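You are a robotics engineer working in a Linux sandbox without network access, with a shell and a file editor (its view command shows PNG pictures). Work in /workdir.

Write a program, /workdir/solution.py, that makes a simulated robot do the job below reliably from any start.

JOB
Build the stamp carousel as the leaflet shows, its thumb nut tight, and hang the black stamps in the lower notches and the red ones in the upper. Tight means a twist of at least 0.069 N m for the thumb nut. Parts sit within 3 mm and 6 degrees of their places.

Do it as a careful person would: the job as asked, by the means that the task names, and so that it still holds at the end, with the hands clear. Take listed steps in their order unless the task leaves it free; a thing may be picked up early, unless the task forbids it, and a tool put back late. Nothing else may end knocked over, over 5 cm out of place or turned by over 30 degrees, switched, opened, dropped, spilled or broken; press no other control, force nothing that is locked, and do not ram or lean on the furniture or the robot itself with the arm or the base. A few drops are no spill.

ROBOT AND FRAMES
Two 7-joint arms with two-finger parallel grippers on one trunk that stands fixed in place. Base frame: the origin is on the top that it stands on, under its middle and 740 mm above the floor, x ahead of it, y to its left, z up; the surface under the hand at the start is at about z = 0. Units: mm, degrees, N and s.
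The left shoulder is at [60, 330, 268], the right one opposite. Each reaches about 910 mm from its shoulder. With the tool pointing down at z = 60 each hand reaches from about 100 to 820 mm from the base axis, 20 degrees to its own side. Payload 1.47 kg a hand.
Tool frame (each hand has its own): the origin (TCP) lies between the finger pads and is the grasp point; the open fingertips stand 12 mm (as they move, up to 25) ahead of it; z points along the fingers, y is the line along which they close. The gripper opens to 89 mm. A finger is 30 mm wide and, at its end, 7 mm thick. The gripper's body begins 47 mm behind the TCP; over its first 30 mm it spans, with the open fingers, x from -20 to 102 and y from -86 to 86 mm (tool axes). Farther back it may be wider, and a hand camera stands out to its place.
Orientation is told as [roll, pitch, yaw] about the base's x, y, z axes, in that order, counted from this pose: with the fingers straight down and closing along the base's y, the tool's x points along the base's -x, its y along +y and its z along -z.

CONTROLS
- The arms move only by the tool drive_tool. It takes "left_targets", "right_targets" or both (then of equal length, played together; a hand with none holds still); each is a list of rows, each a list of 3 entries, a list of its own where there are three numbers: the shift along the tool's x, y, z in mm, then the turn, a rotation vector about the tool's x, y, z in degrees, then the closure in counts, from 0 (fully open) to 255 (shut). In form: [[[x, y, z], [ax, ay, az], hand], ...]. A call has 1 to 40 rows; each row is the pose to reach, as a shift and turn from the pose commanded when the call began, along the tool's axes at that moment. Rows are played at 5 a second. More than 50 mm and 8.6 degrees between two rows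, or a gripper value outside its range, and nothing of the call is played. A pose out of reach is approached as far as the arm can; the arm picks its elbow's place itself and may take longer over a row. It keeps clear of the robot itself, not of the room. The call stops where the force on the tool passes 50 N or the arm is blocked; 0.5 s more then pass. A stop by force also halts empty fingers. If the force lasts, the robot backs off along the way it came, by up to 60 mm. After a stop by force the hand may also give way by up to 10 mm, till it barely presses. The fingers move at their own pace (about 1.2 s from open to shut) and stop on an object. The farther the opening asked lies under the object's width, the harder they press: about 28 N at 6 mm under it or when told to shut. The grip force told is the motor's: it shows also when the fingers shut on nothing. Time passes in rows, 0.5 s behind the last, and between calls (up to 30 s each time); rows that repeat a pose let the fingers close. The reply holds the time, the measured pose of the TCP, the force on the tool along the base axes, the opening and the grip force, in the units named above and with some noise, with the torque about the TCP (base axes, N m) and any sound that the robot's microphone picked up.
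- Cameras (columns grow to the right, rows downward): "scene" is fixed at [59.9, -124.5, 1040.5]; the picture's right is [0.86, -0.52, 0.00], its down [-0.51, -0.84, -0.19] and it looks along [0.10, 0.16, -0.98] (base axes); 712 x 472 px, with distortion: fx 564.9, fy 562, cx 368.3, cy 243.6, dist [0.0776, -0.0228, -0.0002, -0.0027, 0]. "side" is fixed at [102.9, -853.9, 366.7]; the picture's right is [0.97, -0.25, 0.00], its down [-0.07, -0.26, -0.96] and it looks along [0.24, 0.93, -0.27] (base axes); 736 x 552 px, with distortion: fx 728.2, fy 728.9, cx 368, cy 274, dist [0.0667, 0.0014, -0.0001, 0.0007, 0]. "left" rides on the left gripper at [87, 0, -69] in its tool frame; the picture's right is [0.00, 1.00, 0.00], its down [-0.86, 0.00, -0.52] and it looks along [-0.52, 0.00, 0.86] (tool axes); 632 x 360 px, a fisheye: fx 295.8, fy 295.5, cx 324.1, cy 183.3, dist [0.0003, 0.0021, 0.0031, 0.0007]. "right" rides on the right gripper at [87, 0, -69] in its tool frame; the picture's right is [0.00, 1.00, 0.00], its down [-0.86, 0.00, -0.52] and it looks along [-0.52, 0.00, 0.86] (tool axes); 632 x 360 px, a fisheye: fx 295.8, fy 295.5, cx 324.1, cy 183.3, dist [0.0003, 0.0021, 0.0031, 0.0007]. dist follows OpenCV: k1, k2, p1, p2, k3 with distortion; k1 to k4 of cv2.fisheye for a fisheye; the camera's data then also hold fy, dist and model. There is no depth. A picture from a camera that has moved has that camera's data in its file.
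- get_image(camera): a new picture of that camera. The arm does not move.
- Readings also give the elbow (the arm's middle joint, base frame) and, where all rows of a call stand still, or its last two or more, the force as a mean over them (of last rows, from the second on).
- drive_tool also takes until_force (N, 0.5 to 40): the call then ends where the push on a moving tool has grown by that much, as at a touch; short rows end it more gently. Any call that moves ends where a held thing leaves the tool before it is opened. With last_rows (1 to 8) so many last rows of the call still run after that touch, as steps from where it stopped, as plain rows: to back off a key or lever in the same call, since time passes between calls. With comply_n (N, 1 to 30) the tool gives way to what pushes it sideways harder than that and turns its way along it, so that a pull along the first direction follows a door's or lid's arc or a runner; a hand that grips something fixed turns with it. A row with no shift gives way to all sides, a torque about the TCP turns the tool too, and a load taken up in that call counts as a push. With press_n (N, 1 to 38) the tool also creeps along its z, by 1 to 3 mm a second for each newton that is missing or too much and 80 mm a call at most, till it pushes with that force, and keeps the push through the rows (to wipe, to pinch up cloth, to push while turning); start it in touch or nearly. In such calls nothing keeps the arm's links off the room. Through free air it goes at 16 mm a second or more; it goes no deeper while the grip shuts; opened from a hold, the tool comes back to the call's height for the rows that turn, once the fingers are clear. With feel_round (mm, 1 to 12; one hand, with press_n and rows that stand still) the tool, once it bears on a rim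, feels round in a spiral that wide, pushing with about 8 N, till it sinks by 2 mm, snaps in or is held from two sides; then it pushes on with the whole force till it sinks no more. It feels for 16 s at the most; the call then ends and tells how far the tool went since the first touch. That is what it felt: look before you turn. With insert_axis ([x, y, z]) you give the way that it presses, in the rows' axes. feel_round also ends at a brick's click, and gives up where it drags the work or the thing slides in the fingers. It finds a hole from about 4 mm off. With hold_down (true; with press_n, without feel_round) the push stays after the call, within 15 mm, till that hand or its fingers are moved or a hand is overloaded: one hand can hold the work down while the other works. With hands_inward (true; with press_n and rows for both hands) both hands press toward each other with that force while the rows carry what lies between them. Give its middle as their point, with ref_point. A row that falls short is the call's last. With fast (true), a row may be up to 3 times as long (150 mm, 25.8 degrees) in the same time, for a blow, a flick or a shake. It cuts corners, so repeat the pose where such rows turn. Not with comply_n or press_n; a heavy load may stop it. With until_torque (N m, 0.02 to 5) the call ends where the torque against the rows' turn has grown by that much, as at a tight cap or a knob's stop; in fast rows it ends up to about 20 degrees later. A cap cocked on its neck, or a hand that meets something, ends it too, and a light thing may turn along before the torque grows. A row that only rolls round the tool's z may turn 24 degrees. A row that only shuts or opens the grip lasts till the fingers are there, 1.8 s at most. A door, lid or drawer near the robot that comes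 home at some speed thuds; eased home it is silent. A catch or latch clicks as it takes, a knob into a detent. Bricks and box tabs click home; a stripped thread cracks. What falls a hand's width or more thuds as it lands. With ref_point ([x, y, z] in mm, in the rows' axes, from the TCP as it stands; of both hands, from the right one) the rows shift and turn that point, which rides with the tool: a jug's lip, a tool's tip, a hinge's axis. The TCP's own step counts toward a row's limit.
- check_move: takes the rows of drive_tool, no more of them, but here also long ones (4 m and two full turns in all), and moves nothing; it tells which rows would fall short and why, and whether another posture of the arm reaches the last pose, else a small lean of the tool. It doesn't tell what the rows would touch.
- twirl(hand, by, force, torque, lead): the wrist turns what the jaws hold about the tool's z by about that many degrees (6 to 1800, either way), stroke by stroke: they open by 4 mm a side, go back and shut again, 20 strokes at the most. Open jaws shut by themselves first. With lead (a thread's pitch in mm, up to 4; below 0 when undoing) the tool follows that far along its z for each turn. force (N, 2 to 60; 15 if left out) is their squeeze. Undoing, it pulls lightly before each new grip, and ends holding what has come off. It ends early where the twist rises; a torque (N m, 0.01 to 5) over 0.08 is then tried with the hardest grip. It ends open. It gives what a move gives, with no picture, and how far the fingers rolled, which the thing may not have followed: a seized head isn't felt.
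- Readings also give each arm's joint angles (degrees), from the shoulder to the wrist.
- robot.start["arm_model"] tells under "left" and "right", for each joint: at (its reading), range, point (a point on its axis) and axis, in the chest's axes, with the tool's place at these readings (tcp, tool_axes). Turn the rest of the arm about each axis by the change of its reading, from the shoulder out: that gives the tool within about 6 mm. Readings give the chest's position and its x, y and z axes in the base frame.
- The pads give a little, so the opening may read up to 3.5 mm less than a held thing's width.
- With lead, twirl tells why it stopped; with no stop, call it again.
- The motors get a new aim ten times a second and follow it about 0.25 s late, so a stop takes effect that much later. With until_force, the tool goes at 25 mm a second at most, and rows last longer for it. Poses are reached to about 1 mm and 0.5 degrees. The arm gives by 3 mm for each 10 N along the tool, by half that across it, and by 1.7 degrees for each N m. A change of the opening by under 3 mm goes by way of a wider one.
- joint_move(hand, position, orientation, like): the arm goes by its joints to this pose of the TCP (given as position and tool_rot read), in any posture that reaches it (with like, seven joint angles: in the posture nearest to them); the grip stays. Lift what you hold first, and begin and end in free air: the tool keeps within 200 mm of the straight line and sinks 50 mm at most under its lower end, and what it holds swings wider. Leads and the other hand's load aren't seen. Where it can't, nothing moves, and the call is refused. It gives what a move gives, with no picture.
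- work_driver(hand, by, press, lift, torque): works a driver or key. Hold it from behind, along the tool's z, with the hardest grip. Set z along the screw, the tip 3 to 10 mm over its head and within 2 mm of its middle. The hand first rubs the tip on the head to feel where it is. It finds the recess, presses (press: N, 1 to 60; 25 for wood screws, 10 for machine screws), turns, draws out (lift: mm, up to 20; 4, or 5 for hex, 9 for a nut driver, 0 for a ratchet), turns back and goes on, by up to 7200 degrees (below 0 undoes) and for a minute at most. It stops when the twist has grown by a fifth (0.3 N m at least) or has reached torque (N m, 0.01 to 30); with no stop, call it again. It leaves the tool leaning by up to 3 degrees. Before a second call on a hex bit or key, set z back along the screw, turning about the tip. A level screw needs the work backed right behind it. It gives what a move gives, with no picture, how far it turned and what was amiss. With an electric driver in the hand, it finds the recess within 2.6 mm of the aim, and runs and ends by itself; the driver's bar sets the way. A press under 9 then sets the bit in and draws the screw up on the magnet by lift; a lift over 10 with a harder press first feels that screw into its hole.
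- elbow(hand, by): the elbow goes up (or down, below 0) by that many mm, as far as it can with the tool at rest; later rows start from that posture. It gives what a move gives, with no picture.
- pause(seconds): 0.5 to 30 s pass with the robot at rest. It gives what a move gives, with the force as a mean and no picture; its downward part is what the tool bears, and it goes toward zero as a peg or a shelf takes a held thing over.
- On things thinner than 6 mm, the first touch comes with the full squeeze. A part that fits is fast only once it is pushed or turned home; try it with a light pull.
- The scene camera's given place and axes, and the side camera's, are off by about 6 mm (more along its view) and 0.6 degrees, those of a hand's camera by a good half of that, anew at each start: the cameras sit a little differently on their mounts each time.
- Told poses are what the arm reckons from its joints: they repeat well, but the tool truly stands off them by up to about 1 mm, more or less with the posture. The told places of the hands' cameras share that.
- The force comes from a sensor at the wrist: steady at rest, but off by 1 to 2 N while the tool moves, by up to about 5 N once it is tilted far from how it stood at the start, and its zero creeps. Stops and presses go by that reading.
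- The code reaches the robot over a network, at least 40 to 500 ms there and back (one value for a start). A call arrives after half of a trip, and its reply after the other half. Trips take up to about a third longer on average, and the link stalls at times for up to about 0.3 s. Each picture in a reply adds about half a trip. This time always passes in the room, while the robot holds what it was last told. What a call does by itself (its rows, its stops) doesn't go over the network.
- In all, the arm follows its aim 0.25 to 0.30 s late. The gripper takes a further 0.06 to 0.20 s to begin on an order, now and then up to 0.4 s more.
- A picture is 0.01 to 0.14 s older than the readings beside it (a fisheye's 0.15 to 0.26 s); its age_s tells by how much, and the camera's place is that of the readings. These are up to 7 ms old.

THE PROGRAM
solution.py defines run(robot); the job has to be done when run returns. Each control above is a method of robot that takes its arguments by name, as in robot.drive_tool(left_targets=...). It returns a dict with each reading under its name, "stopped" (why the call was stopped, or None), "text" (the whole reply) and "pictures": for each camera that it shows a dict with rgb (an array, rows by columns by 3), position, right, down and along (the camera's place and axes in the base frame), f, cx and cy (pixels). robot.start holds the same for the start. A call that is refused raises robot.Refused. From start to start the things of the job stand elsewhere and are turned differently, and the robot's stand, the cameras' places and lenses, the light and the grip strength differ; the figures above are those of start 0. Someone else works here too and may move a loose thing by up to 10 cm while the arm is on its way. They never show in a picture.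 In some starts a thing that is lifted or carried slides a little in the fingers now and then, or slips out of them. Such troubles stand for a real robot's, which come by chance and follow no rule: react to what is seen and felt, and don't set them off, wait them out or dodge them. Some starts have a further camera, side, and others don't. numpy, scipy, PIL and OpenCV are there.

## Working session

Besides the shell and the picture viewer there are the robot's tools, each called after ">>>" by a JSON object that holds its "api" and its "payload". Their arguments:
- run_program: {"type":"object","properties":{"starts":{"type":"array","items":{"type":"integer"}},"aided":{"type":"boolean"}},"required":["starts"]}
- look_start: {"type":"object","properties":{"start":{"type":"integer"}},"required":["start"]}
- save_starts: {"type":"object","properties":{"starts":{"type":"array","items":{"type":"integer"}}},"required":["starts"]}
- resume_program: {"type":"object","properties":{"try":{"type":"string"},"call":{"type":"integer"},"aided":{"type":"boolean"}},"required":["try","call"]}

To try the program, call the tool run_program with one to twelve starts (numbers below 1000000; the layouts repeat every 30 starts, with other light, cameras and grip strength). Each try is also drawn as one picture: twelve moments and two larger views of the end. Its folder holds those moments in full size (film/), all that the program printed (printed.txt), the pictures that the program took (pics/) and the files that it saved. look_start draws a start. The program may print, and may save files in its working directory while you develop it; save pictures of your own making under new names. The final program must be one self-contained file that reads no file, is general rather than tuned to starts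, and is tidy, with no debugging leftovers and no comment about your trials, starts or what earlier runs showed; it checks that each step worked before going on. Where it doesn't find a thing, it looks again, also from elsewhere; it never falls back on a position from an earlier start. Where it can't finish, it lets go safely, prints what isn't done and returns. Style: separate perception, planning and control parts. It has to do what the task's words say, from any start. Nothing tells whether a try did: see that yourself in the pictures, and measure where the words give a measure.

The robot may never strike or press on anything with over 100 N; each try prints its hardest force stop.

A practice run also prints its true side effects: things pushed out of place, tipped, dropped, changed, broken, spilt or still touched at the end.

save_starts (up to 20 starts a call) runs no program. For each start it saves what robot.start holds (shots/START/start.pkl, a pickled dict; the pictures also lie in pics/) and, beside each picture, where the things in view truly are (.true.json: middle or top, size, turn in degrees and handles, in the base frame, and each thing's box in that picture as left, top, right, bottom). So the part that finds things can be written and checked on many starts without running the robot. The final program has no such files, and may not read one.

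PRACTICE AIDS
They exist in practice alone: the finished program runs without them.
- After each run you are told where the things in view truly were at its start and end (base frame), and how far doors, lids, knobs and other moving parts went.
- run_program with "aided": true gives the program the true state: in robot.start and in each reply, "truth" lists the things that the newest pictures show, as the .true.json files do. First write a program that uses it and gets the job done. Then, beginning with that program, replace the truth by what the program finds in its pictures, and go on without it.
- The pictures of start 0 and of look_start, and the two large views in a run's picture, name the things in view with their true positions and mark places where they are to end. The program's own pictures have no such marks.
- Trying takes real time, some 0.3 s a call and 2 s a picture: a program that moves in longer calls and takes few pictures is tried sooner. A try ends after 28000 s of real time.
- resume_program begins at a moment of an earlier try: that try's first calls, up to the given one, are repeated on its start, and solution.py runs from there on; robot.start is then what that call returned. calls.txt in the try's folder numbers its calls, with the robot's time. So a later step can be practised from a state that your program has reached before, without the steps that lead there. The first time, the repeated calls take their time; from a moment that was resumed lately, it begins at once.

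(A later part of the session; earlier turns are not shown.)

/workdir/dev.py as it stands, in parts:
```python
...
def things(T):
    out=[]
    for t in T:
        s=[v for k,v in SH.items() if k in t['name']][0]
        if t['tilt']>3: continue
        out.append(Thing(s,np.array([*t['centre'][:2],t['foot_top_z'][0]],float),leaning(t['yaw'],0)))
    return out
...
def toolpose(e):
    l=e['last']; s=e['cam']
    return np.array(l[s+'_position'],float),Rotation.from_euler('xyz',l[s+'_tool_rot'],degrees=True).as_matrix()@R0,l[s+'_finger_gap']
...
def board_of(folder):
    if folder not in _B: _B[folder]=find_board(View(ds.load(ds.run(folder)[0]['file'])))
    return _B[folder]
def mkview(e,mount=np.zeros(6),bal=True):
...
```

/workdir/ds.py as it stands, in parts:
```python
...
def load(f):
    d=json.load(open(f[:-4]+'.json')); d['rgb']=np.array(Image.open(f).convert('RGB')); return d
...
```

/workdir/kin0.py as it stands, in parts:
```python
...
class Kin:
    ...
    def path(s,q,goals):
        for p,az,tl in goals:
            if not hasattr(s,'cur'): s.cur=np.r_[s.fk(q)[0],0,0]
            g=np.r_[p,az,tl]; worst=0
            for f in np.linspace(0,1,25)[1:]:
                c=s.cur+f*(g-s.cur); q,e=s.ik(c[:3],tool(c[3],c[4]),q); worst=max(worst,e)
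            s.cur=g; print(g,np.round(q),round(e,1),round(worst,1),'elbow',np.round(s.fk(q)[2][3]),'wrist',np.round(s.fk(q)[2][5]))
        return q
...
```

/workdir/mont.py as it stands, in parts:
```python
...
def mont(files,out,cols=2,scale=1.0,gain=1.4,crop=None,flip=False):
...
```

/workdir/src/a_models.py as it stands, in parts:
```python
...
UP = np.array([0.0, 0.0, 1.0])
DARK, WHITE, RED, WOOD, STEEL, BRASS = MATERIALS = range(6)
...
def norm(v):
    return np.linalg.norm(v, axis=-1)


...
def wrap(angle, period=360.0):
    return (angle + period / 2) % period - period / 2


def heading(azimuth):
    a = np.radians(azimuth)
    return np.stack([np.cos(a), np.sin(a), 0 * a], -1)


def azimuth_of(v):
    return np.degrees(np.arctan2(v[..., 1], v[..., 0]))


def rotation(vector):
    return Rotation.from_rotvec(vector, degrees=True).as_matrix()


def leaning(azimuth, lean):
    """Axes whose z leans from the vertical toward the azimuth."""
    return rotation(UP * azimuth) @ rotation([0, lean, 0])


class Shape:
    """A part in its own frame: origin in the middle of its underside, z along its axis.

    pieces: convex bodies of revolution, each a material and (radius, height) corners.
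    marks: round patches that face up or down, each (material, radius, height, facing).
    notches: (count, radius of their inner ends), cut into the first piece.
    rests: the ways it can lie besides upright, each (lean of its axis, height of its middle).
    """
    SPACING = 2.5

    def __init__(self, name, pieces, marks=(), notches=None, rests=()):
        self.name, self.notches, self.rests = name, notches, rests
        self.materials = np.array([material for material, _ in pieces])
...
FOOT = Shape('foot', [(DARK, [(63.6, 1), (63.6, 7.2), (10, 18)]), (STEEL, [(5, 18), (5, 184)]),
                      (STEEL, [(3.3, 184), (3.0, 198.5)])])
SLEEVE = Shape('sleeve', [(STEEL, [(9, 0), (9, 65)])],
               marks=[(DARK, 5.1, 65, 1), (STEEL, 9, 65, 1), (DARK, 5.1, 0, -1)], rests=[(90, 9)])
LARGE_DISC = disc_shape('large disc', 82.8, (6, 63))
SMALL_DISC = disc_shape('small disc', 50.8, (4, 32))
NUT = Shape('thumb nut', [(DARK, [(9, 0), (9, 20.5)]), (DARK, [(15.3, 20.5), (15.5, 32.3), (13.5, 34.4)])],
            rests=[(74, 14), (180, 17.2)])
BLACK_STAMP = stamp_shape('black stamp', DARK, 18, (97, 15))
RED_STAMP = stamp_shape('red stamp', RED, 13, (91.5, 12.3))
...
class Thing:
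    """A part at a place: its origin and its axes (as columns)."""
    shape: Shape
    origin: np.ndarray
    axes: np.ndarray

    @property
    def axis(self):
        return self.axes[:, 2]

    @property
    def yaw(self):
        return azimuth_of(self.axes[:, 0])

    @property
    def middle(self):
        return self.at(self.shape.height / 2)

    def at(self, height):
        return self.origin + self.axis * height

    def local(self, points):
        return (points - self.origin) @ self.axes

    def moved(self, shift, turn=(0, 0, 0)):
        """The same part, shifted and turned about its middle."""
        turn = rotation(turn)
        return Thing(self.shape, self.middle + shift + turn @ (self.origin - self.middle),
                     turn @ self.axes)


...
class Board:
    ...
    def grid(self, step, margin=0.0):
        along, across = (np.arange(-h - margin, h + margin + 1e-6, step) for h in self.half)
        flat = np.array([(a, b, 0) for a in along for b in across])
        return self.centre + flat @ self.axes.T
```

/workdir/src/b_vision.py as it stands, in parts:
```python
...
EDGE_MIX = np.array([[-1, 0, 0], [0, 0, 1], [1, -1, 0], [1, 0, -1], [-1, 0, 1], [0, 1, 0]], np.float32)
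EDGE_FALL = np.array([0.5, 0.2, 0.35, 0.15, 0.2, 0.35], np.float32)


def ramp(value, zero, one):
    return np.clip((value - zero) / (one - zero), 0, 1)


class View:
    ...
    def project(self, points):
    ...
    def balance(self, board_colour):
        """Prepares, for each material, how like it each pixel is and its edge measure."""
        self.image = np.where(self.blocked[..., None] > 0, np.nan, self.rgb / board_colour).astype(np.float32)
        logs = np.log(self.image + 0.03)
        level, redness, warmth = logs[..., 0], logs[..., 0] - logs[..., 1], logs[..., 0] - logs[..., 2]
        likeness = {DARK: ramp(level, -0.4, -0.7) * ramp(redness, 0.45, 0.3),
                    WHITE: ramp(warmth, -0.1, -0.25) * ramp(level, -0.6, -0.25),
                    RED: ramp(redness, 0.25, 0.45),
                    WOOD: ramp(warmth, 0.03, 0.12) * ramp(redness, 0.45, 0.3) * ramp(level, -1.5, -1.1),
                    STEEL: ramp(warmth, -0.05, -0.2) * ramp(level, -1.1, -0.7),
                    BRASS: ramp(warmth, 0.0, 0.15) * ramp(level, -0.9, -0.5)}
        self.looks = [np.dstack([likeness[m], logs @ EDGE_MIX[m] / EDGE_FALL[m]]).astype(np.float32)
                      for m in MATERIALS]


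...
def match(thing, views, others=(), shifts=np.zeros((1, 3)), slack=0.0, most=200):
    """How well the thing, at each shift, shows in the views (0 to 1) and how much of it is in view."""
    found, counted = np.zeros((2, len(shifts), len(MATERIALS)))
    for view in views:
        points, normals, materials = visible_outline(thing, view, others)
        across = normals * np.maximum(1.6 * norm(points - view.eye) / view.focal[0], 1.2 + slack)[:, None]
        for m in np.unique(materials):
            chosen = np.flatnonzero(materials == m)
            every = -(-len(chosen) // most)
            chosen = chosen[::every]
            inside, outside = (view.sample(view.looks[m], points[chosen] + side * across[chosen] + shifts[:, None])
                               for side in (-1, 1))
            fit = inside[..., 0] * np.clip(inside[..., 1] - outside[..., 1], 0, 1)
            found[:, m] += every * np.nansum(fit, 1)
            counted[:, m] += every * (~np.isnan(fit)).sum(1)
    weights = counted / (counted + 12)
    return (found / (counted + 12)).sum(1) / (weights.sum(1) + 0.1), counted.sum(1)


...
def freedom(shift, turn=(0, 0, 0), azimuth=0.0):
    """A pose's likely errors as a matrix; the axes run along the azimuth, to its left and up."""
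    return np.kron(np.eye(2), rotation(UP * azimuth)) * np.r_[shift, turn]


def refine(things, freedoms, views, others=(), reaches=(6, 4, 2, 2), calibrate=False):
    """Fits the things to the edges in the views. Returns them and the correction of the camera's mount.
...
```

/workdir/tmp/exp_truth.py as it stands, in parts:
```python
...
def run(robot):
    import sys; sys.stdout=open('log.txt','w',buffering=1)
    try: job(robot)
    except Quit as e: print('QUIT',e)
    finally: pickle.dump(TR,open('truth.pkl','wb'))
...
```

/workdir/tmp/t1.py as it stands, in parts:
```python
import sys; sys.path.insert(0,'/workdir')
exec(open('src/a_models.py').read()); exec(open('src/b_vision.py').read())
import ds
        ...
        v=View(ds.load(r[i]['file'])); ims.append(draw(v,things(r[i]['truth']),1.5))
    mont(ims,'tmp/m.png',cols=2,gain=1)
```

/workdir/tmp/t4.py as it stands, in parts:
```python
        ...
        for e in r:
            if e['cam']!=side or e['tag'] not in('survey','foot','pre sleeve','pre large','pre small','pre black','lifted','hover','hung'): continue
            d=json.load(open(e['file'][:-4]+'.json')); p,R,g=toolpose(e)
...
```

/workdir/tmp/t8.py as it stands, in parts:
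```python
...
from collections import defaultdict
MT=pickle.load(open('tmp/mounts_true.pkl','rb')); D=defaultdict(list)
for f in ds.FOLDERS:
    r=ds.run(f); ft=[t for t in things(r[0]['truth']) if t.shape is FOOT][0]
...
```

```bash
cd /workdir && cat >> src/a_models.py <<'EOF'


def distance_to(thing, points):
    """Distance of the points from the thing's pieces, taken as cylinders (below zero: inside)."""
    local = thing.local(points)[..., None, :]
    radius, bottom, top = thing.shape.bounds.T
    out, along = norm(local[..., :2]) - radius, np.maximum(bottom - local[..., 2], local[..., 2] - top)
    outside = np.hypot(np.maximum(out, 0), np.maximum(along, 0))
    return (outside + np.minimum(np.maximum(out, along), 0)).min(-1)
EOF
python - <<'EOF'
s=open('src/a_models.py').read()
s=s.replace('''    def at(self, height):''','''    @property
    def lean(self):
        return np.degrees(np.arccos(np.clip(self.axis[2], -1, 1)))

    @property
    def skin(self):
        """Points on the edges of its pieces."""
        return self.origin + self.shape.creases[::2, :3] @ self.axes.T

    def at(self, height):''')
open('src/a_models.py','w').write(s)
EOF
cat >> src/b_vision.py <<'EOF'


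SEEN = 0.5


def best_yaw(disc, views, others):
    half = 180 / disc.shape.notches[0]
    return max((disc.moved(0, UP * yaw) for yaw in np.arange(-half, half, 2.0)),
               key=lambda turned: match(turned, views, others, slack=0.5)[0][0])


def settle(thing, views, others=()):
    """Fits a part that rests about where it is said to; returns it and how well it shows."""
    if 20 < thing.lean < 160:
        free = freedom([5, 5, 1.5 * len(views) - 1], [0, 3 * len(views), 10], azimuth_of(thing.axis))
    else:
        free = freedom([5, 5, 0], [0, 0, 4 if thing.shape.notches else 0])
    (thing,), _ = refine([thing], [free], views, others)
    return thing, match(thing, views, others)[0][0]


def rest_poses(shape, fallen):
    """The ways a part can rest with its middle over the origin."""
    rests = [(0, shape.height / 2), *(shape.rests if fallen else ())]
    return [Thing(shape, UP * height - leaning(azimuth, lean)[:, 2] * shape.height / 2, leaning(azimuth, lean))
            for lean, height in rests for azimuth in (range(0, 360, 12) if lean % 180 else [0])]


def search(shape, views, places, others=(), fallen=False, count=1):
    """Up to count parts of that shape that rest on any of the places, the clearest first."""
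    _, tiles = np.unique(places // [48, 48, 40], axis=0, return_inverse=True)
    guesses = []
    for tile in range(tiles.max() + 1):
        spots = places[tiles.ravel() == tile]
        centre = spots.mean(0)
        for pose in rest_poses(shape, fallen):
            scores, _ = match(pose.moved(centre), views, shifts=spots - centre, slack=1.2, most=20)
            guesses.append((scores.max(), pose.moved(spots[scores.argmax()])))
    results = []
    for score, guess in sorted(guesses, key=lambda g: -g[0]):
        if score < SEEN / 2 or len(results) >= 2 * count + 8:
            break
        if overlaps(guess, others) or any(norm(guess.origin - t.origin) < 8 for t, _ in results):
            continue
        if shape.notches:
            guess = best_yaw(guess, views, others)
        results.append(settle(guess, views, others))
    found = []
    for thing, score in sorted(results, key=lambda r: -r[1]):
        if score > SEEN and not overlaps(thing, [*others, *found]):
            found.append(thing)
    search.log=sorted([round(float(r[1]),2) for r in results])[::-1]
    return found[:count]


def overlaps(thing, others):
    core = np.vstack([thing.skin, thing.at(np.linspace(0, thing.shape.height, 12)[:, None])])
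    for other in others:
        if norm(other.middle - thing.middle) < 200:
            depth = -distance_to(other, core)
            if depth.max() > 6 or (depth > 0).mean() > 0.3 or norm(other.middle - thing.middle) < 15:
                return True
    return False
EOF
cat > tmp/t10.py <<'EOF'
import sys; sys.path.insert(0,"."); from dev import *
from multiprocessing import Pool
def one(f):
    r=ds.run(f); b=board_of(f); T=things(r[0]['truth']); out=[]; P=b.grid(4)
    for side,kinds in (('left',[(FOOT,1),(LARGE_DISC,1),(SMALL_DISC,1),(NUT,1),(SLEEVE,2)]),('right',[(FOOT,1),(RED_STAMP,4),(BLACK_STAMP,6)])):
        V=[mkview(e) for e in r if e['tag']=='survey' and e['cam']==side][:3]; W=[]
        for sh,n in kinds:
            t0=time.time(); F=search(sh,V,P,W,count=n); W+=F
            err=[min(norm(t.origin-x.origin) for t in T if t.shape is sh) for x in F]
            out.append(f"{sh.name[:5]} {len(F)}/{n} e{max(err+[0]):.1f} {search.log[n-1:n+1]} {time.time()-t0:.0f}s")
    return f[14:]+' '+' | '.join(out)
if __name__=='__main__':
    for o in Pool(2).map(one,ds.FOLDERS): print(o)
EOF
export OMP_NUM_THREADS=1 OPENBLAS_NUM_THREADS=1; time python tmp/t10.py
```

```text
1 foot 1/1 e1.6 [0.54] 1s | large 1/1 e0.9 [0.8, 0.35] 2s | small 1/1 e2.0 [0.76, 0.33] 3s | thumb 1/1 e1.2 [0.86, 0.47] 1s | sleev 1/2 e0.9 [0.4, 0.39] 1s | foot 0/1 e0.0 [0.45] 1s | red s 4/4 e3.1 [0.76, 0.69] 1s | black 6/6 e3.3 [0.67] 1s
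5 foot 1/1 e1.9 [0.58] 1s | large 1/1 e2.5 [0.8, 0.3] 2s | small 1/1 e1.6 [0.78, 0.27] 2s | thumb 1/1 e0.9 [0.84, 0.46] 1s | sleev 1/2 e3.2 [0.44, 0.44] 1s | foot 1/1 e1.7 [0.52] 1s | red s 4/4 e2.0 [0.77, 0.76] 1s | black 6/6 e2.0 [0.76, 0.24] 1s
6 foot 0/1 e0.0 [0.36] 1s | large 0/1 e0.0 [0.45, 0.32] 2s | small 0/1 e0.0 [0.45, 0.35] 2s | thumb 1/1 e3.0 [0.55, 0.37] 1s | sleev 0/2 e0.0 [0.35, 0.34] 1s | foot 1/1 e1.0 [0.56] 1s | red s 4/4 e1.0 [0.8, 0.72] 1s | black 6/6 e2.0 [0.75, 0.71] 1s
7 foot 0/1 e0.0 [0.33] 1s | large 0/1 e0.0 [0.38, 0.37] 1s | small 0/1 e0.0 [0.37, 0.36] 2s | thumb 1/1 e530.7 [0.51, 0.48] 1s | sleev 0/2 e0.0 [0.38, 0.32] 1s | foot 0/1 e0.0 [0.45] 1s | red s 4/4 e3.0 [0.59, 0.26] 1s | black 4/6 e3.8 [0.48, 0.46] 1s
8 foot 0/1 e0.0 [0.29, 0.29] 1s | large 0/1 e0.0 [0.37, 0.31] 2s | small 0/1 e0.0 [0.39, 0.32] 2s | thumb 1/1 e542.6 [0.56, 0.56] 1s | sleev 0/2 e0.0 [0.32, 0.28] 1s | foot 0/1 e0.0 [0.39] 1s | red s 4/4 e2.9 [0.58, 0.35] 1s | black 6/6 e3.2 [0.55] 1s
9 foot 0/1 e0.0 [0.43] 1s | large 1/1 e1.6 [0.71, 0.3] 2s | small 1/1 e1.7 [0.7, 0.32] 2s | thumb 1/1 e1.8 [0.74, 0.48] 1s | sleev 1/2 e2.3 [0.41, 0.32] 1s | foot 0/1 e0.0 [0.46] 1s | red s 4/4 e4.3 [0.64, 0.6] 1s | black 6/6 e5.2 [0.51, 0.29] 1s
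10 foot 1/1 e1.8 [0.6] 1s | large 1/1 e0.5 [0.92, 0.39] 2s | small 1/1 e1.2 [0.9, 0.32] 2s | thumb 1/1 e1.5 [0.89, 0.44] 1s | sleev 1/2 e1.4 [0.47, 0.37] 1s | foot 0/1 e0.0 [0.41] 1s | red s 4/4 e3.9 [0.66, 0.31] 1s | black 6/6 e4.6 [0.59] 1s
11 foot 1/1 e1.4 [0.58] 1s | large 1/1 e1.5 [0.82, 0.32] 2s | small 1/1 e0.5 [0.81, 0.34] 2s | thumb 1/1 e0.9 [0.82, 0.4] 1s | sleev 1/2 e2.5 [0.44, 0.4] 1s | foot 0/1 e0.0 [0.47] 1s | red s 4/4 e2.7 [0.76, 0.76] 1s | black 6/6 e4.5 [0.68, 0.67] 1s
12 foot 1/1 e1.2 [0.6] 1s | large 1/1 e1.2 [0.93, 0.39] 2s | small 1/1 e0.5 [0.9, 0.34] 3s | thumb 1/1 e0.7 [0.89, 0.42] 1s | sleev 1/2 e1.2 [0.47, 0.33] 1s | foot 0/1 e0.0 [0.45] 1s | red s 4/4 e4.0 [0.58, 0.54] 1s | black 6/6 e3.4 [0.55, 0.53] 1s
13 foot 1/1 e2.1 [0.61] 1s | large 1/1 e2.3 [0.67, 0.33] 2s | small 1/1 e2.3 [0.74, 0.25] 2s | thumb 1/1 e3.0 [0.64, 0.47] 1s | sleev 1/2 e1.3 [0.42, 0.32] 1s | foot 0/1 e0.0 [0.48] 1s | red s 4/4 e3.9 [0.71, 0.71] 1s | black 6/6 e4.4 [0.68, 0.26] 1s
22 foot 0/1 e0.0 [0.33] 1s | large 0/1 e0.0 [0.45, 0.27] 1s | small 0/1 e0.0 [0.39, 0.29] 1s | thumb 1/1 e4.0 [0.5, 0.45] 1s | sleev 0/2 e0.0 [0.35, 0.33] 1s | foot 0/1 e0.0 [0.32] 1s | red s 4/4 e4.6 [0.56, 0.56] 1s | black 6/6 e3.4 [0.51, 0.22] 1s
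29 foot 0/1 e0.0 [0.35] 1s | large 0/1 e0.0 [0.43, 0.35] 2s | small 0/1 e0.0 [0.4, 0.3] 2s | thumb 1/1 e557.3 [0.51, 0.49] 1s | sleev 0/2 e0.0 [0.36, 0.33] 1s | foot 0/1 e0.0 [0.45] 1s | red s 4/4 e5.9 [0.64, 0.24] 1s | black 4/6 e5.8 [0.49, 0.49] 1s
real	1m0.035s
user	1m49.301s
sys	0m1.623s
```

```bash
cd /workdir && python - <<'EOF'
s=open('src/b_vision.py').read()
s=s.replace('''    weights = counted / (counted + 12)
    return (found / (counted + 12)).sum(1) / (weights.sum(1) + 0.1), counted.sum(1)''','''    weights = EDGE_WORTH / (counted + 12)
    return (found * weights).sum(1) / (counted * weights + 0.01).sum(1), counted.sum(1)''')
s=s.replace('''0.2, 0.35], np.float32)
''','''0.2, 0.35], np.float32)
EDGE_WORTH = np.array([1, 1, 1, 1, 0.5, 0.6])
''')
open('src/b_vision.py','w').write(s)
s=open('tmp/t10.py').read()
s=s.replace("mkview(e)","mkview(e,MT[f,side])").replace("def one","MT=pickle.load(open('tmp/mounts_true.pkl','rb'))\ndef one").replace("[(FOOT,1),(LARGE_DISC,1),(SMALL_DISC,1),(NUT,1),(SLEEVE,2)]","[(FOOT,1),(LARGE_DISC,1),(SMALL_DISC,1),(NUT,1),(SLEEVE,2)]").replace(" {time.time()-t0:.0f}s","")
open('tmp/t10.py','w').write(s)
EOF
export OMP_NUM_THREADS=1 OPENBLAS_NUM_THREADS=1; time python tmp/t10.py
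```

```text
1 foot 1/1 e0.4 [0.73] | large 1/1 e0.7 [0.96, 0.39] | small 1/1 e0.5 [0.94, 0.34] | thumb 1/1 e0.8 [0.94, 0.5] | sleev 2/2 e1.9 [0.6, 0.47] | foot 1/1 e0.2 [0.66] | red s 4/4 e0.4 [0.77, 0.28] | black 6/6 e0.4 [0.77]
5 foot 1/1 e0.3 [0.73] | large 1/1 e0.7 [0.95, 0.41] | small 1/1 e0.6 [0.94, 0.32] | thumb 1/1 e0.9 [0.92, 0.48] | sleev 2/2 e1.5 [0.6, 0.48] | foot 1/1 e0.8 [0.62] | red s 4/4 e0.6 [0.81, 0.78] | black 6/6 e0.8 [0.78]
6 foot 1/1 e0.6 [0.61] | large 1/1 e1.2 [0.92, 0.28] | small 1/1 e0.6 [0.8, 0.29] | thumb 1/1 e0.6 [0.9, 0.37] | sleev 2/2 e0.9 [0.6, 0.47] | foot 1/1 e0.6 [0.68] | red s 4/4 e0.6 [0.81, 0.75] | black 6/6 e0.7 [0.86, 0.84]
7 foot 1/1 e0.1 [0.73] | large 1/1 e0.3 [0.96, 0.39] | small 1/1 e0.7 [0.93, 0.31] | thumb 1/1 e0.7 [0.92, 0.42] | sleev 2/2 e2.1 [0.6, 0.47] | foot 1/1 e0.5 [0.66] | red s 4/4 e1.5 [0.77, 0.26] | black 6/6 e1.1 [0.8, 0.24]
8 foot 1/1 e0.2 [0.74] | large 1/1 e0.5 [0.93, 0.39] | small 1/1 e0.2 [0.92, 0.28] | thumb 1/1 e0.1 [0.92, 0.48] | sleev 2/2 e1.0 [0.6, 0.46] | foot 1/1 e0.5 [0.63] | red s 4/4 e0.7 [0.81, 0.29] | black 6/6 e1.0 [0.78]
9 foot 1/1 e0.6 [0.66] | large 1/1 e0.3 [0.93, 0.33] | small 1/1 e0.5 [0.88, 0.29] | thumb 1/1 e0.1 [0.91, 0.44] | sleev 2/2 e0.7 [0.63, 0.45] | foot 1/1 e0.3 [0.66] | red s 4/4 e0.8 [0.81, 0.77] | black 6/6 e1.1 [0.79, 0.25]
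10 foot 1/1 e0.6 [0.74] | large 1/1 e0.3 [0.96, 0.42] | small 1/1 e0.3 [0.95, 0.32] | thumb 1/1 e0.8 [0.94, 0.47] | sleev 2/2 e0.8 [0.62, 0.49] | foot 1/1 e0.8 [0.63] | red s 4/4 e0.6 [0.77, 0.29] | black 6/6 e0.8 [0.81]
11 foot 1/1 e0.1 [0.73] | large 1/1 e0.4 [0.96, 0.42] | small 1/1 e0.3 [0.95, 0.35] | thumb 1/1 e0.5 [0.93, 0.43] | sleev 2/2 e0.6 [0.6, 0.51] | foot 1/1 e0.4 [0.64] | red s 4/4 e0.5 [0.82, 0.78] | black 6/6 e0.5 [0.76, 0.21]
12 foot 1/1 e0.6 [0.66] | large 1/1 e0.5 [0.93, 0.36] | small 1/1 e0.3 [0.9, 0.35] | thumb 1/1 e0.9 [0.93, 0.43] | sleev 2/2 e0.3 [0.61, 0.47] | foot 1/1 e0.3 [0.67] | red s 4/4 e0.4 [0.81, 0.76] | black 6/6 e0.3 [0.78, 0.24]
13 foot 1/1 e0.5 [0.66] | large 1/1 e0.7 [0.88, 0.4] | small 1/1 e0.5 [0.92, 0.31] | thumb 1/1 e0.6 [0.91, 0.49] | sleev 2/2 e1.6 [0.62, 0.51] | foot 1/1 e0.6 [0.65] | red s 4/4 e0.8 [0.84, 0.82] | black 6/6 e1.0 [0.79]
22 foot 1/1 e0.3 [0.67] | large 1/1 e0.5 [0.86, 0.33] | small 1/1 e0.7 [0.86, 0.29] | thumb 1/1 e1.0 [0.88, 0.88] | sleev 2/2 e0.7 [0.56, 0.48] | foot 1/1 e1.0 [0.65] | red s 4/4 e0.9 [0.76, 0.3] | black 6/6 e0.8 [0.76, 0.24]
29 foot 1/1 e1.0 [0.72] | large 1/1 e1.5 [0.95, 0.29] | small 1/1 e1.2 [0.92, 0.31] | thumb 1/1 e0.5 [0.93, 0.46] | sleev 2/2 e1.1 [0.61, 0.49] | foot 1/1 e1.1 [0.65] | red s 4/4 e0.9 [0.81, 0.76] | black 6/6 e1.1 [0.78, 0.25]
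real	1m5.258s
user	1m50.891s
sys	0m1.223s
```

```bash
cd /workdir && cat > tmp/t11.py <<'EOF'
import sys; sys.path.insert(0,"."); from dev import *
MT=pickle.load(open('tmp/mounts_true.pkl','rb')); ims=[]
for f in ds.FOLDERS[::2]:
    r=ds.run(f)
    for e in r:
        if e['cam']=='left' and e['tag'] in('survey','pre sleeve'):
            v=mkview(e,MT[f,'left']); p,R,g=toolpose(e); S=[t for t in things(e['truth']) if t.shape is SLEEVE and t.origin[2]<9]
            if e['tag']!='survey': S=[min(S,key=lambda t:norm(t.origin-p))]
            for t in S[:2]:
                u=v.project(t.at(50)).astype(int); im=np.pad(ds.load(e['file'])['rgb'],((60,60),(60,60),(0,0)))[u[1]+20:u[1]+100,u[0]+20:u[0]+100]
                im=cv2.resize(im,None,fx=3,fy=3,interpolation=cv2.INTER_CUBIC); cv2.putText(im,'%.2f'%settle(t,[v])[1],(3,15),0,.6,(0,255,0)); ims.append(im)
    if f==ds.FOLDERS[0]:
        V=[mkview(e,MT[f,'left']) for e in r if e['tag']=='survey' and e['cam']=='left']; SEEN0=.4
        import dev; dev.SEEN=.4; W=[t for t in things(r[0]['truth']) if t.shape in(FOOT,LARGE_DISC,SMALL_DISC,NUT,SLEEVE)]
        print([(x.origin,match(x,V,W)) for x in search(SLEEVE,V,board_of(f).grid(4),W,count=3)],W[0].origin)
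mont(ims,'tmp/m.png',cols=8,gain=1.3)
EOF
python tmp/t11.py
```

```text
[(array([ 363.9 , -255.56,    8.  ]), (array([0.47]), array([166.]))), (array([ 363.47, -136.61,    8.  ]), (array([0.43]), array([222.]))), (array([ 215.69, -134.16,    8.  ]), (array([0.42]), array([222.])))] [298. -14.   8.]
```

View /workdir/tmp/m.png

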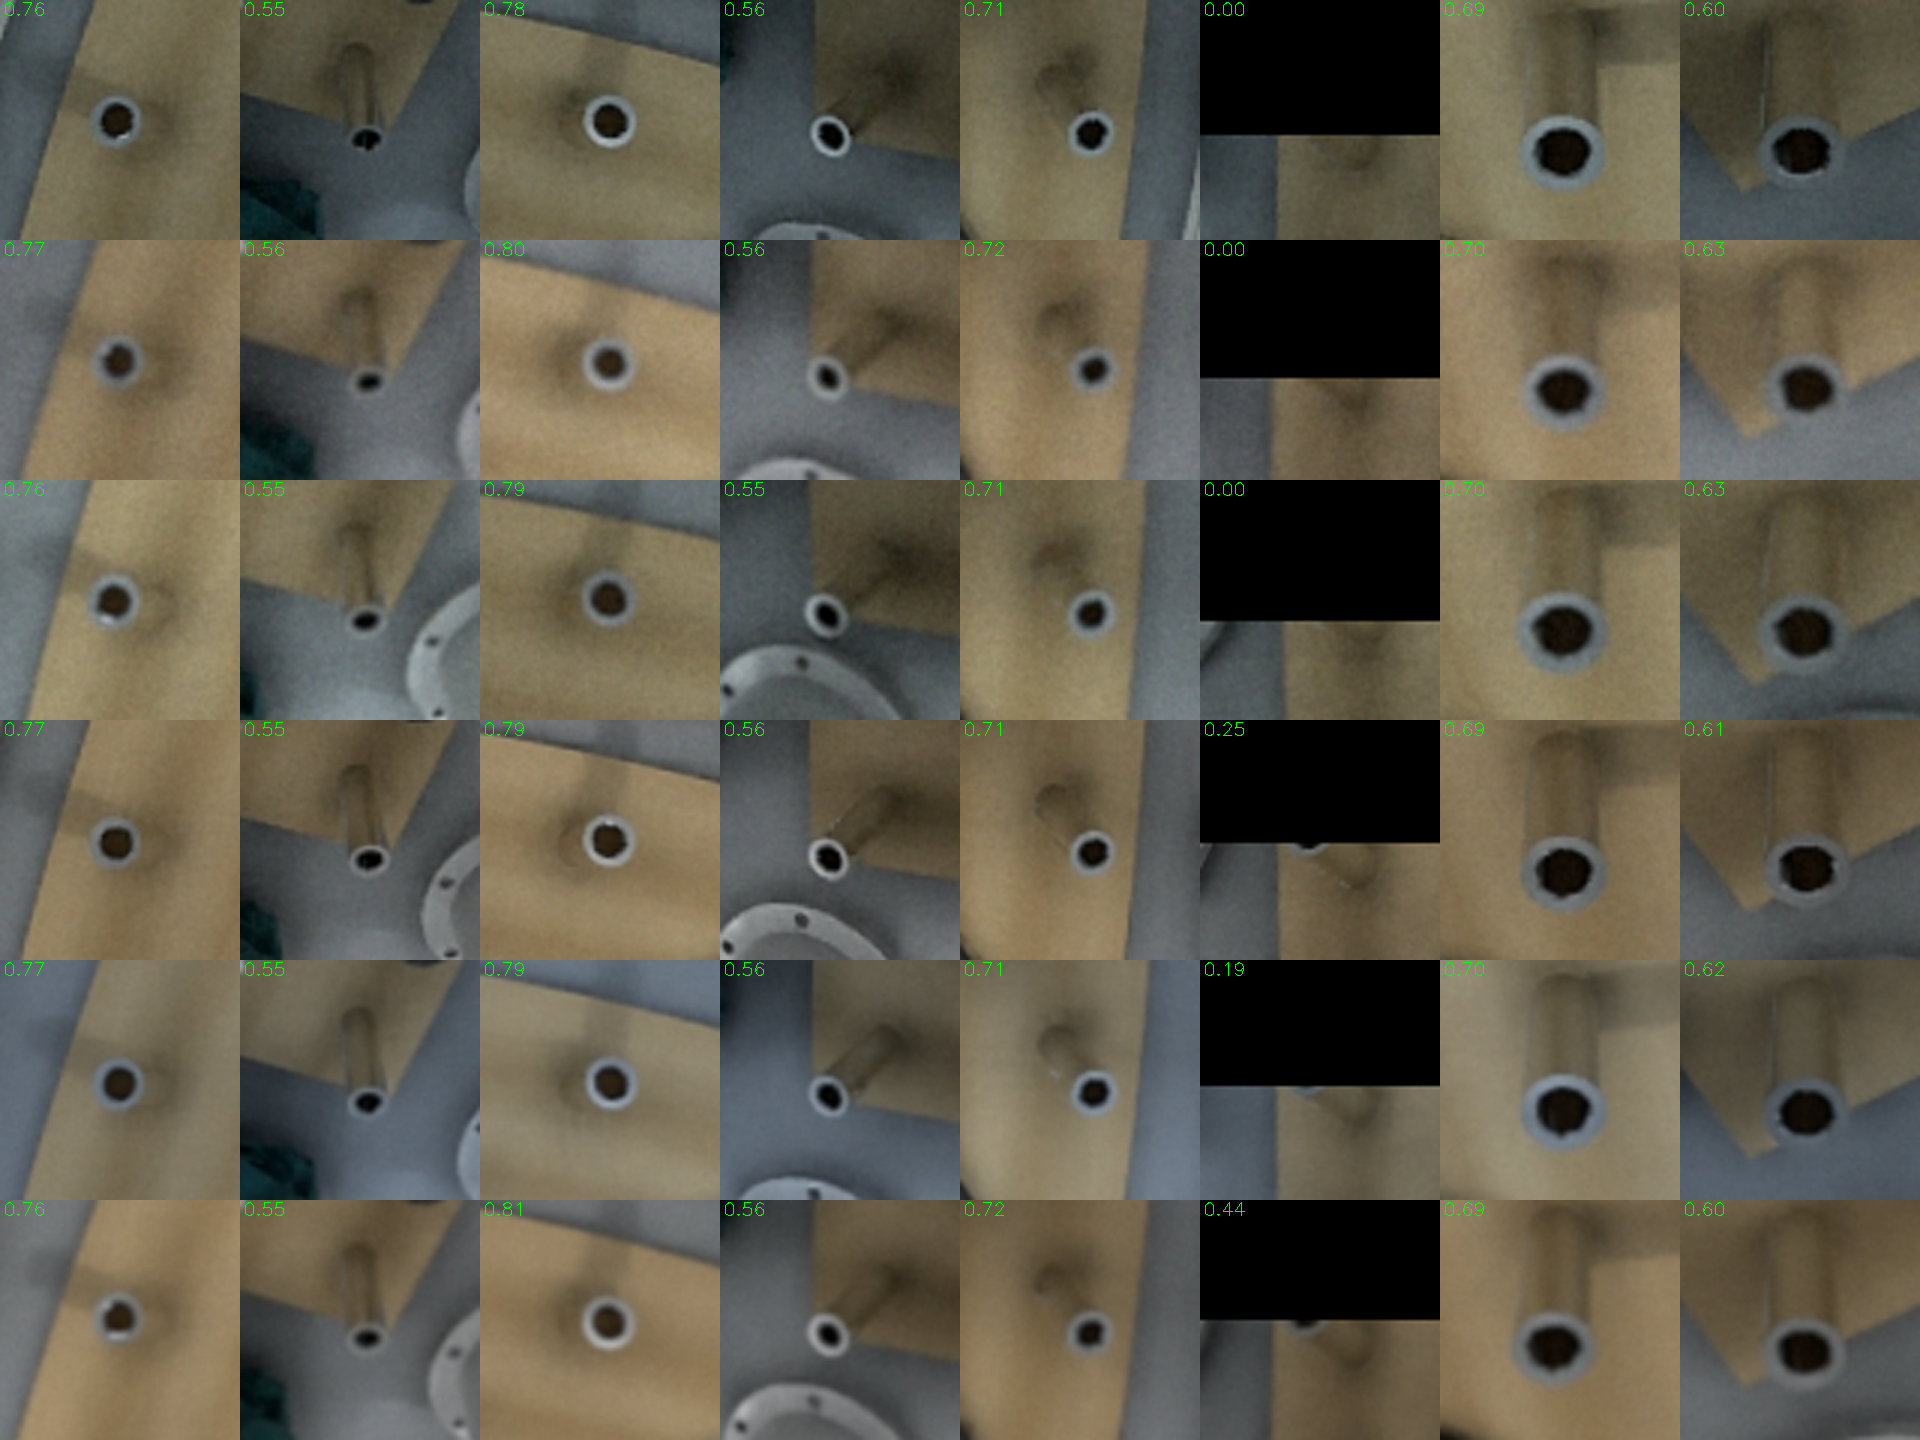

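```bash
cd /workdir && python - <<'EOF'
s=open('src/a_models.py').read()
s=s.replace("marks=[(DARK, 5.1, 65, 1), (STEEL, 9, 65, 1), (DARK, 5.1, 0, -1)], rests=[(90, 9)])","marks=[(DARK, 5.1, 65, 1), (WHITE, -5.1, 65, 1), (STEEL, 9, 65, 1)], rests=[(90, 9)])")
s=s.replace('''    marks: round patches that face up or down, each (material, radius, height, facing).''','''    marks: round patches that face up or down, each (material, radius, height, facing);
        with a radius below zero the material lies outside the circle.''')
open('src/a_models.py','w').write(s)
s=open('src/b_vision.py').read()
s=s.replace("WHITE: ramp(warmth, -0.1, -0.25) * ramp(level, -0.6, -0.25)","WHITE: ramp(warmth, -0.1, -0.25) * ramp(level, -0.9, -0.5)")
open('src/b_vision.py','w').write(s)
EOF
cat > tmp/t12.py <<'EOF'
import sys; sys.path.insert(0,"."); from dev import *
from collections import defaultdict
from multiprocessing import Pool
MT=pickle.load(open('tmp/mounts_true.pkl','rb'))
def one(f):
    r=ds.run(f); out=[]; sh=None
    for i,e in enumerate(r):
        tag=e['tag']
        if tag.startswith(('pre','at')): sh=SH[tag.split()[1]]
        if e['cam']=='scene' or tag in('survey','foot','lost','end'): continue
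        v=mkview(e,MT[f,e['cam']]); W=things(e['truth']); p,R,g=toolpose(e); az=azimuth_of(np.cross(R[:,1],UP))
        c=[t for t in W if t.shape is sh and norm((t.origin-p)[:2])<(50 if tag=='released' else 30)]
        if not c: continue
        t=min(c,key=lambda t:norm(t.middle-p)); O=[w for w in W if w is not t]; tag=sh.name[:5]+' '+tag.split()[0]
        if tag[6:] in('lifted','hover','in','closed'):
            if norm(t.middle-p)>70: continue
            t0=t.moved(UP*np.random.uniform(0,20 if sh is SLEEVE else 8)+np.r_[np.random.randn(2)*.4,0],UP*np.random.uniform(-6,6))
            dz=np.arange(-32,3.,1)[:,None]*UP; s,n=match(t0,[v],O,dz,slack=.3); t1=t0.moved(dz[s.argmax()])
            if sh.notches: t1=best_yaw(t1,[v],O)
            (F,),_=refine([t1],[freedom([.3,.3,4],[0,0,5 if sh.notches else 0],az)],[v],O,reaches=(6,4,2))
            sc=match(F,[v],O)[0][0]; miss=0
        else:
            F,sc=settle(t.moved(np.r_[np.random.randn(2)*1.,0]),[v],O)
            miss=max(settle(t.moved(heading(a)*np.random.uniform(25,50)),[v],O)[1] for a in (az+45,az+135,az+180,az+280))
        out.append((tag,np.r_[((F.origin-t.origin)@rotation(UP*az)),wrap(F.yaw-t.yaw,360/sh.notches[0]) if sh.notches else 0,sc,miss],e['file']))
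    return out
if __name__=='__main__':
    D=defaultdict(list); Fi=defaultdict(list)
    for o in Pool(2).map(one,ds.FOLDERS):
        for k,a,f in o: D[k].append(a); Fi[k].append(f)
    for k,a in sorted(D.items()): a=np.array(a); print(k.ljust(14),len(a),'sd',np.sqrt((a[:,:4]**2).mean(0)).round(1),'max',abs(a[:,:4]).max(0).round(1),'score',np.percentile(a[:,4],[0,20,50]),'miss',np.percentile(a[:,5],[50,100]),Fi[k][a[:,4].argmin()][14:])
EOF
export OMP_NUM_THREADS=1 OPENBLAS_NUM_THREADS=1; time python tmp/t12.py
```

```text
black at       72 sd [0.5 0.3 0.  0. ] max [1.3 1.1 0.  0. ] score [0.72 0.8  0.84] miss [0.12 0.25] 7/pics/352_right.png
black closed   71 sd [0.4 0.2 0.6 0. ] max [1.1 0.6 1.4 0. ] score [0.66 0.74 0.8 ] miss [0. 0.] 6/pics/354_right.png
black hover    70 sd [0.4 0.4 0.9 0. ] max [1.1 1.1 2.3 0. ] score [0.53 0.66 0.69] miss [0. 0.] 10/pics/364_right.png
black hung     70 sd [0.8 0.5 0.  0. ] max [2.4 1.2 0.  0. ] score [0.74 0.83 0.87] miss [0.13 0.24] 22/pics/373_right.png
black in       70 sd [0.4 0.3 0.9 0. ] max [1.3 0.7 3.1 0. ] score [0.51 0.61 0.67] miss [0. 0.] 13/pics/350_right.png
black lifted   70 sd [0.4 0.3 0.7 0. ] max [1.  0.7 1.9 0. ] score [0.63 0.7  0.75] miss [0. 0.] 6/pics/296_right.png
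black pre      76 sd [0.5 0.4 0.  0. ] max [1.1 1.6 0.  0. ] score [0.69 0.77 0.81] miss [0.08 0.15] 29/pics/328_right.png
large at       13 sd [0.3 0.3 0.  0.3] max [0.7 0.9 0.  0.6] score [0.76 0.84 0.87] miss [0.14 0.35] 22/pics/075_left.png
large closed   12 sd [0.2 0.3 0.2 0.3] max [0.5 0.8 0.3 0.5] score [0.84 0.88 0.91] miss [0. 0.] 22/pics/078_left.png
large hover    12 sd [0.2 0.4 0.7 0.5] max [0.5 0.8 1.6 1.3] score [0.76 0.77 0.79] miss [0. 0.] 5/pics/075_left.png
large lifted   12 sd [0.3 0.5 0.6 0.8] max [0.5 0.9 1.1 2.6] score [0.71 0.76 0.78] miss [0. 0.] 7/pics/075_left.png
large pre      13 sd [0.4 0.4 0.  0.3] max [0.7 0.9 0.  0.5] score [0.92 0.96 0.96] miss [0.06 0.07] 6/pics/062_left.png
large released 12 sd [0.7 0.6 0.  0.3] max [1.6 0.9 0.  0.6] score [0.78 0.83 0.86] miss [0.09 0.22] 9/pics/082_left.png
large seated   12 sd [1.  0.7 0.  0.4] max [2.1 1.7 0.  0.7] score [0.47 0.69 0.8 ] miss [0.16 0.33] 1/pics/081_left.png
red s at       48 sd [0.6 0.4 0.  0. ] max [1.4 1.3 0.  0. ] score [0.69 0.74 0.84] miss [0.04 0.15] 29/pics/391_right.png
red s closed   48 sd [0.3 0.3 0.6 0. ] max [0.9 0.7 1.3 0. ] score [0.62 0.67 0.74] miss [0. 0.] 13/pics/403_right.png
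red s hover    47 sd [0.3 0.4 0.7 0. ] max [0.8 1.3 2.  0. ] score [0.61 0.74 0.77] miss [0. 0.] 5/pics/326_right.png
red s hung     36 sd [0.7 0.5 0.  0. ] max [2.1 1.4 0.  0. ] score [0.61 0.74 0.79] miss [0.07 0.71] 7/pics/345_right.png
red s in       47 sd [0.4 0.4 0.8 0. ] max [0.9 1.  2.5 0. ] score [0.31 0.6  0.68] miss [0. 0.] 29/pics/320_right.png
red s lifted   48 sd [0.3 0.4 0.6 0. ] max [0.8 1.  1.4 0. ] score [0.67 0.7  0.74] miss [0. 0.] 13/pics/386_right.png
red s pre      49 sd [0.5 0.5 0.  0. ] max [1.2 1.7 0.  0. ] score [0.74 0.81 0.84] miss [0.04 0.2 ] 11/pics/393_right.png
sleev at       24 sd [1.4 0.6 0.  0. ] max [3.9 2.  0.  0. ] score [0.03 0.08 0.13] miss [0.11 0.24] 13/pics/094_left.png
sleev closed   24 sd [ 0.4  0.3 10.1  0. ] max [ 1.1  0.8 19.4  0. ] score [0.04 0.07 0.11] miss [0. 0.] 5/pics/098_left.png
sleev hover    24 sd [ 0.5  0.4 14.4  0. ] max [ 0.9  0.8 24.1  0. ] score [0.02 0.06 0.08] miss [0. 0.] 22/pics/048_left.png
sleev lifted   24 sd [0.5 0.4 8.4 0. ] max [ 1.3  0.9 14.3  0. ] score [0.09 0.12 0.34] miss [0. 0.] 9/pics/098_left.png
sleev pre      24 sd [0.6 0.5 0.  0. ] max [1.3 1.6 0.  0. ] score [0.58 0.68 0.74] miss [0.06 0.31] 7/pics/095_left.png
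sleev released 22 sd [2.5 0.6 0.  0. ] max [4.3 1.  0.  0. ] score [0.09 0.16 0.24] miss [0.12 0.23] 12/pics/114_left.png
sleev seated   24 sd [0.9 1.  0.  0. ] max [1.9 2.7 0.  0. ] score [0.   0.07 0.13] miss [0.07 0.14] 22/pics/120_left.png
small at       12 sd [0.5 0.5 0.  0.3] max [0.7 0.9 0.  0.6] score [0.92 0.94 0.95] miss [0.13 0.25] 1/pics/120_left.png
small closed   12 sd [0.4 0.4 0.2 0.3] max [0.7 0.7 0.4 0.6] score [0.87 0.94 0.95] miss [0. 0.] 1/pics/123_left.png
small hover    12 sd [0.3 0.4 0.4 0.4] max [0.7 0.8 1.  0.8] score [0.75 0.8  0.82] miss [0. 0.] 7/pics/129_left.png
small lifted   12 sd [0.5 0.3 0.4 0.3] max [0.9 0.6 0.9 0.5] score [0.89 0.94 0.94] miss [0. 0.] 7/pics/127_left.png
small pre      12 sd [0.7 0.3 0.  0.3] max [1.4 0.7 0.  0.5] score [0.93 0.96 0.96] miss [0.11 0.22] 6/pics/116_left.png
small released 12 sd [0.5 0.5 0.  0.3] max [1.1 1.  0.  0.6] score [0.56 0.58 0.61] miss [0.14 0.21] 6/pics/133_left.png
small seated   12 sd [0.4 0.7 0.  0.3] max [0.7 1.2 0.  0.9] score [0.55 0.64 0.68] miss [0.15 0.21] 22/pics/146_left.png
thumb at       11 sd [0.7 0.7 0.  0. ] max [1.  1.1 0.  0. ] score [0.92 0.93 0.93] miss [0.13 0.16] 22/pics/166_right.png
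thumb closed   11 sd [0.4 0.3 0.7 0. ] max [0.7 0.5 1.6 0. ] score [0.86 0.87 0.88] miss [0. 0.] 7/pics/153_right.png
thumb hover    11 sd [0.4 0.4 0.9 0. ] max [0.8 0.7 2.1 0. ] score [0.87 0.91 0.92] miss [0. 0.] 13/pics/154_right.png
thumb lifted   11 sd [0.4 0.2 0.8 0. ] max [0.8 0.5 1.3 0. ] score [0.81 0.83 0.91] miss [0. 0.] 5/pics/154_right.png
thumb pre      13 sd [0.9 1.1 0.  0. ] max [1.6 2.2 0.  0. ] score [0.74 0.78 0.81] miss [0.04 0.12] 5/pics/146_right.png
thumb screwed  11 sd [0.8 0.6 0.  0. ] max [2.1 1.5 0.  0. ] score [0.67 0.79 0.88] miss [0.03 0.06] 10/pics/230_right.png
thumb seated   11 sd [0.8 0.6 0.  0. ] max [1.8 1.1 0.  0. ] score [0.87 0.9  0.91] miss [0.08 0.2 ] 11/pics/157_right.png
real	1m31.999s
user	2m22.953s
sys	0m3.692s
```

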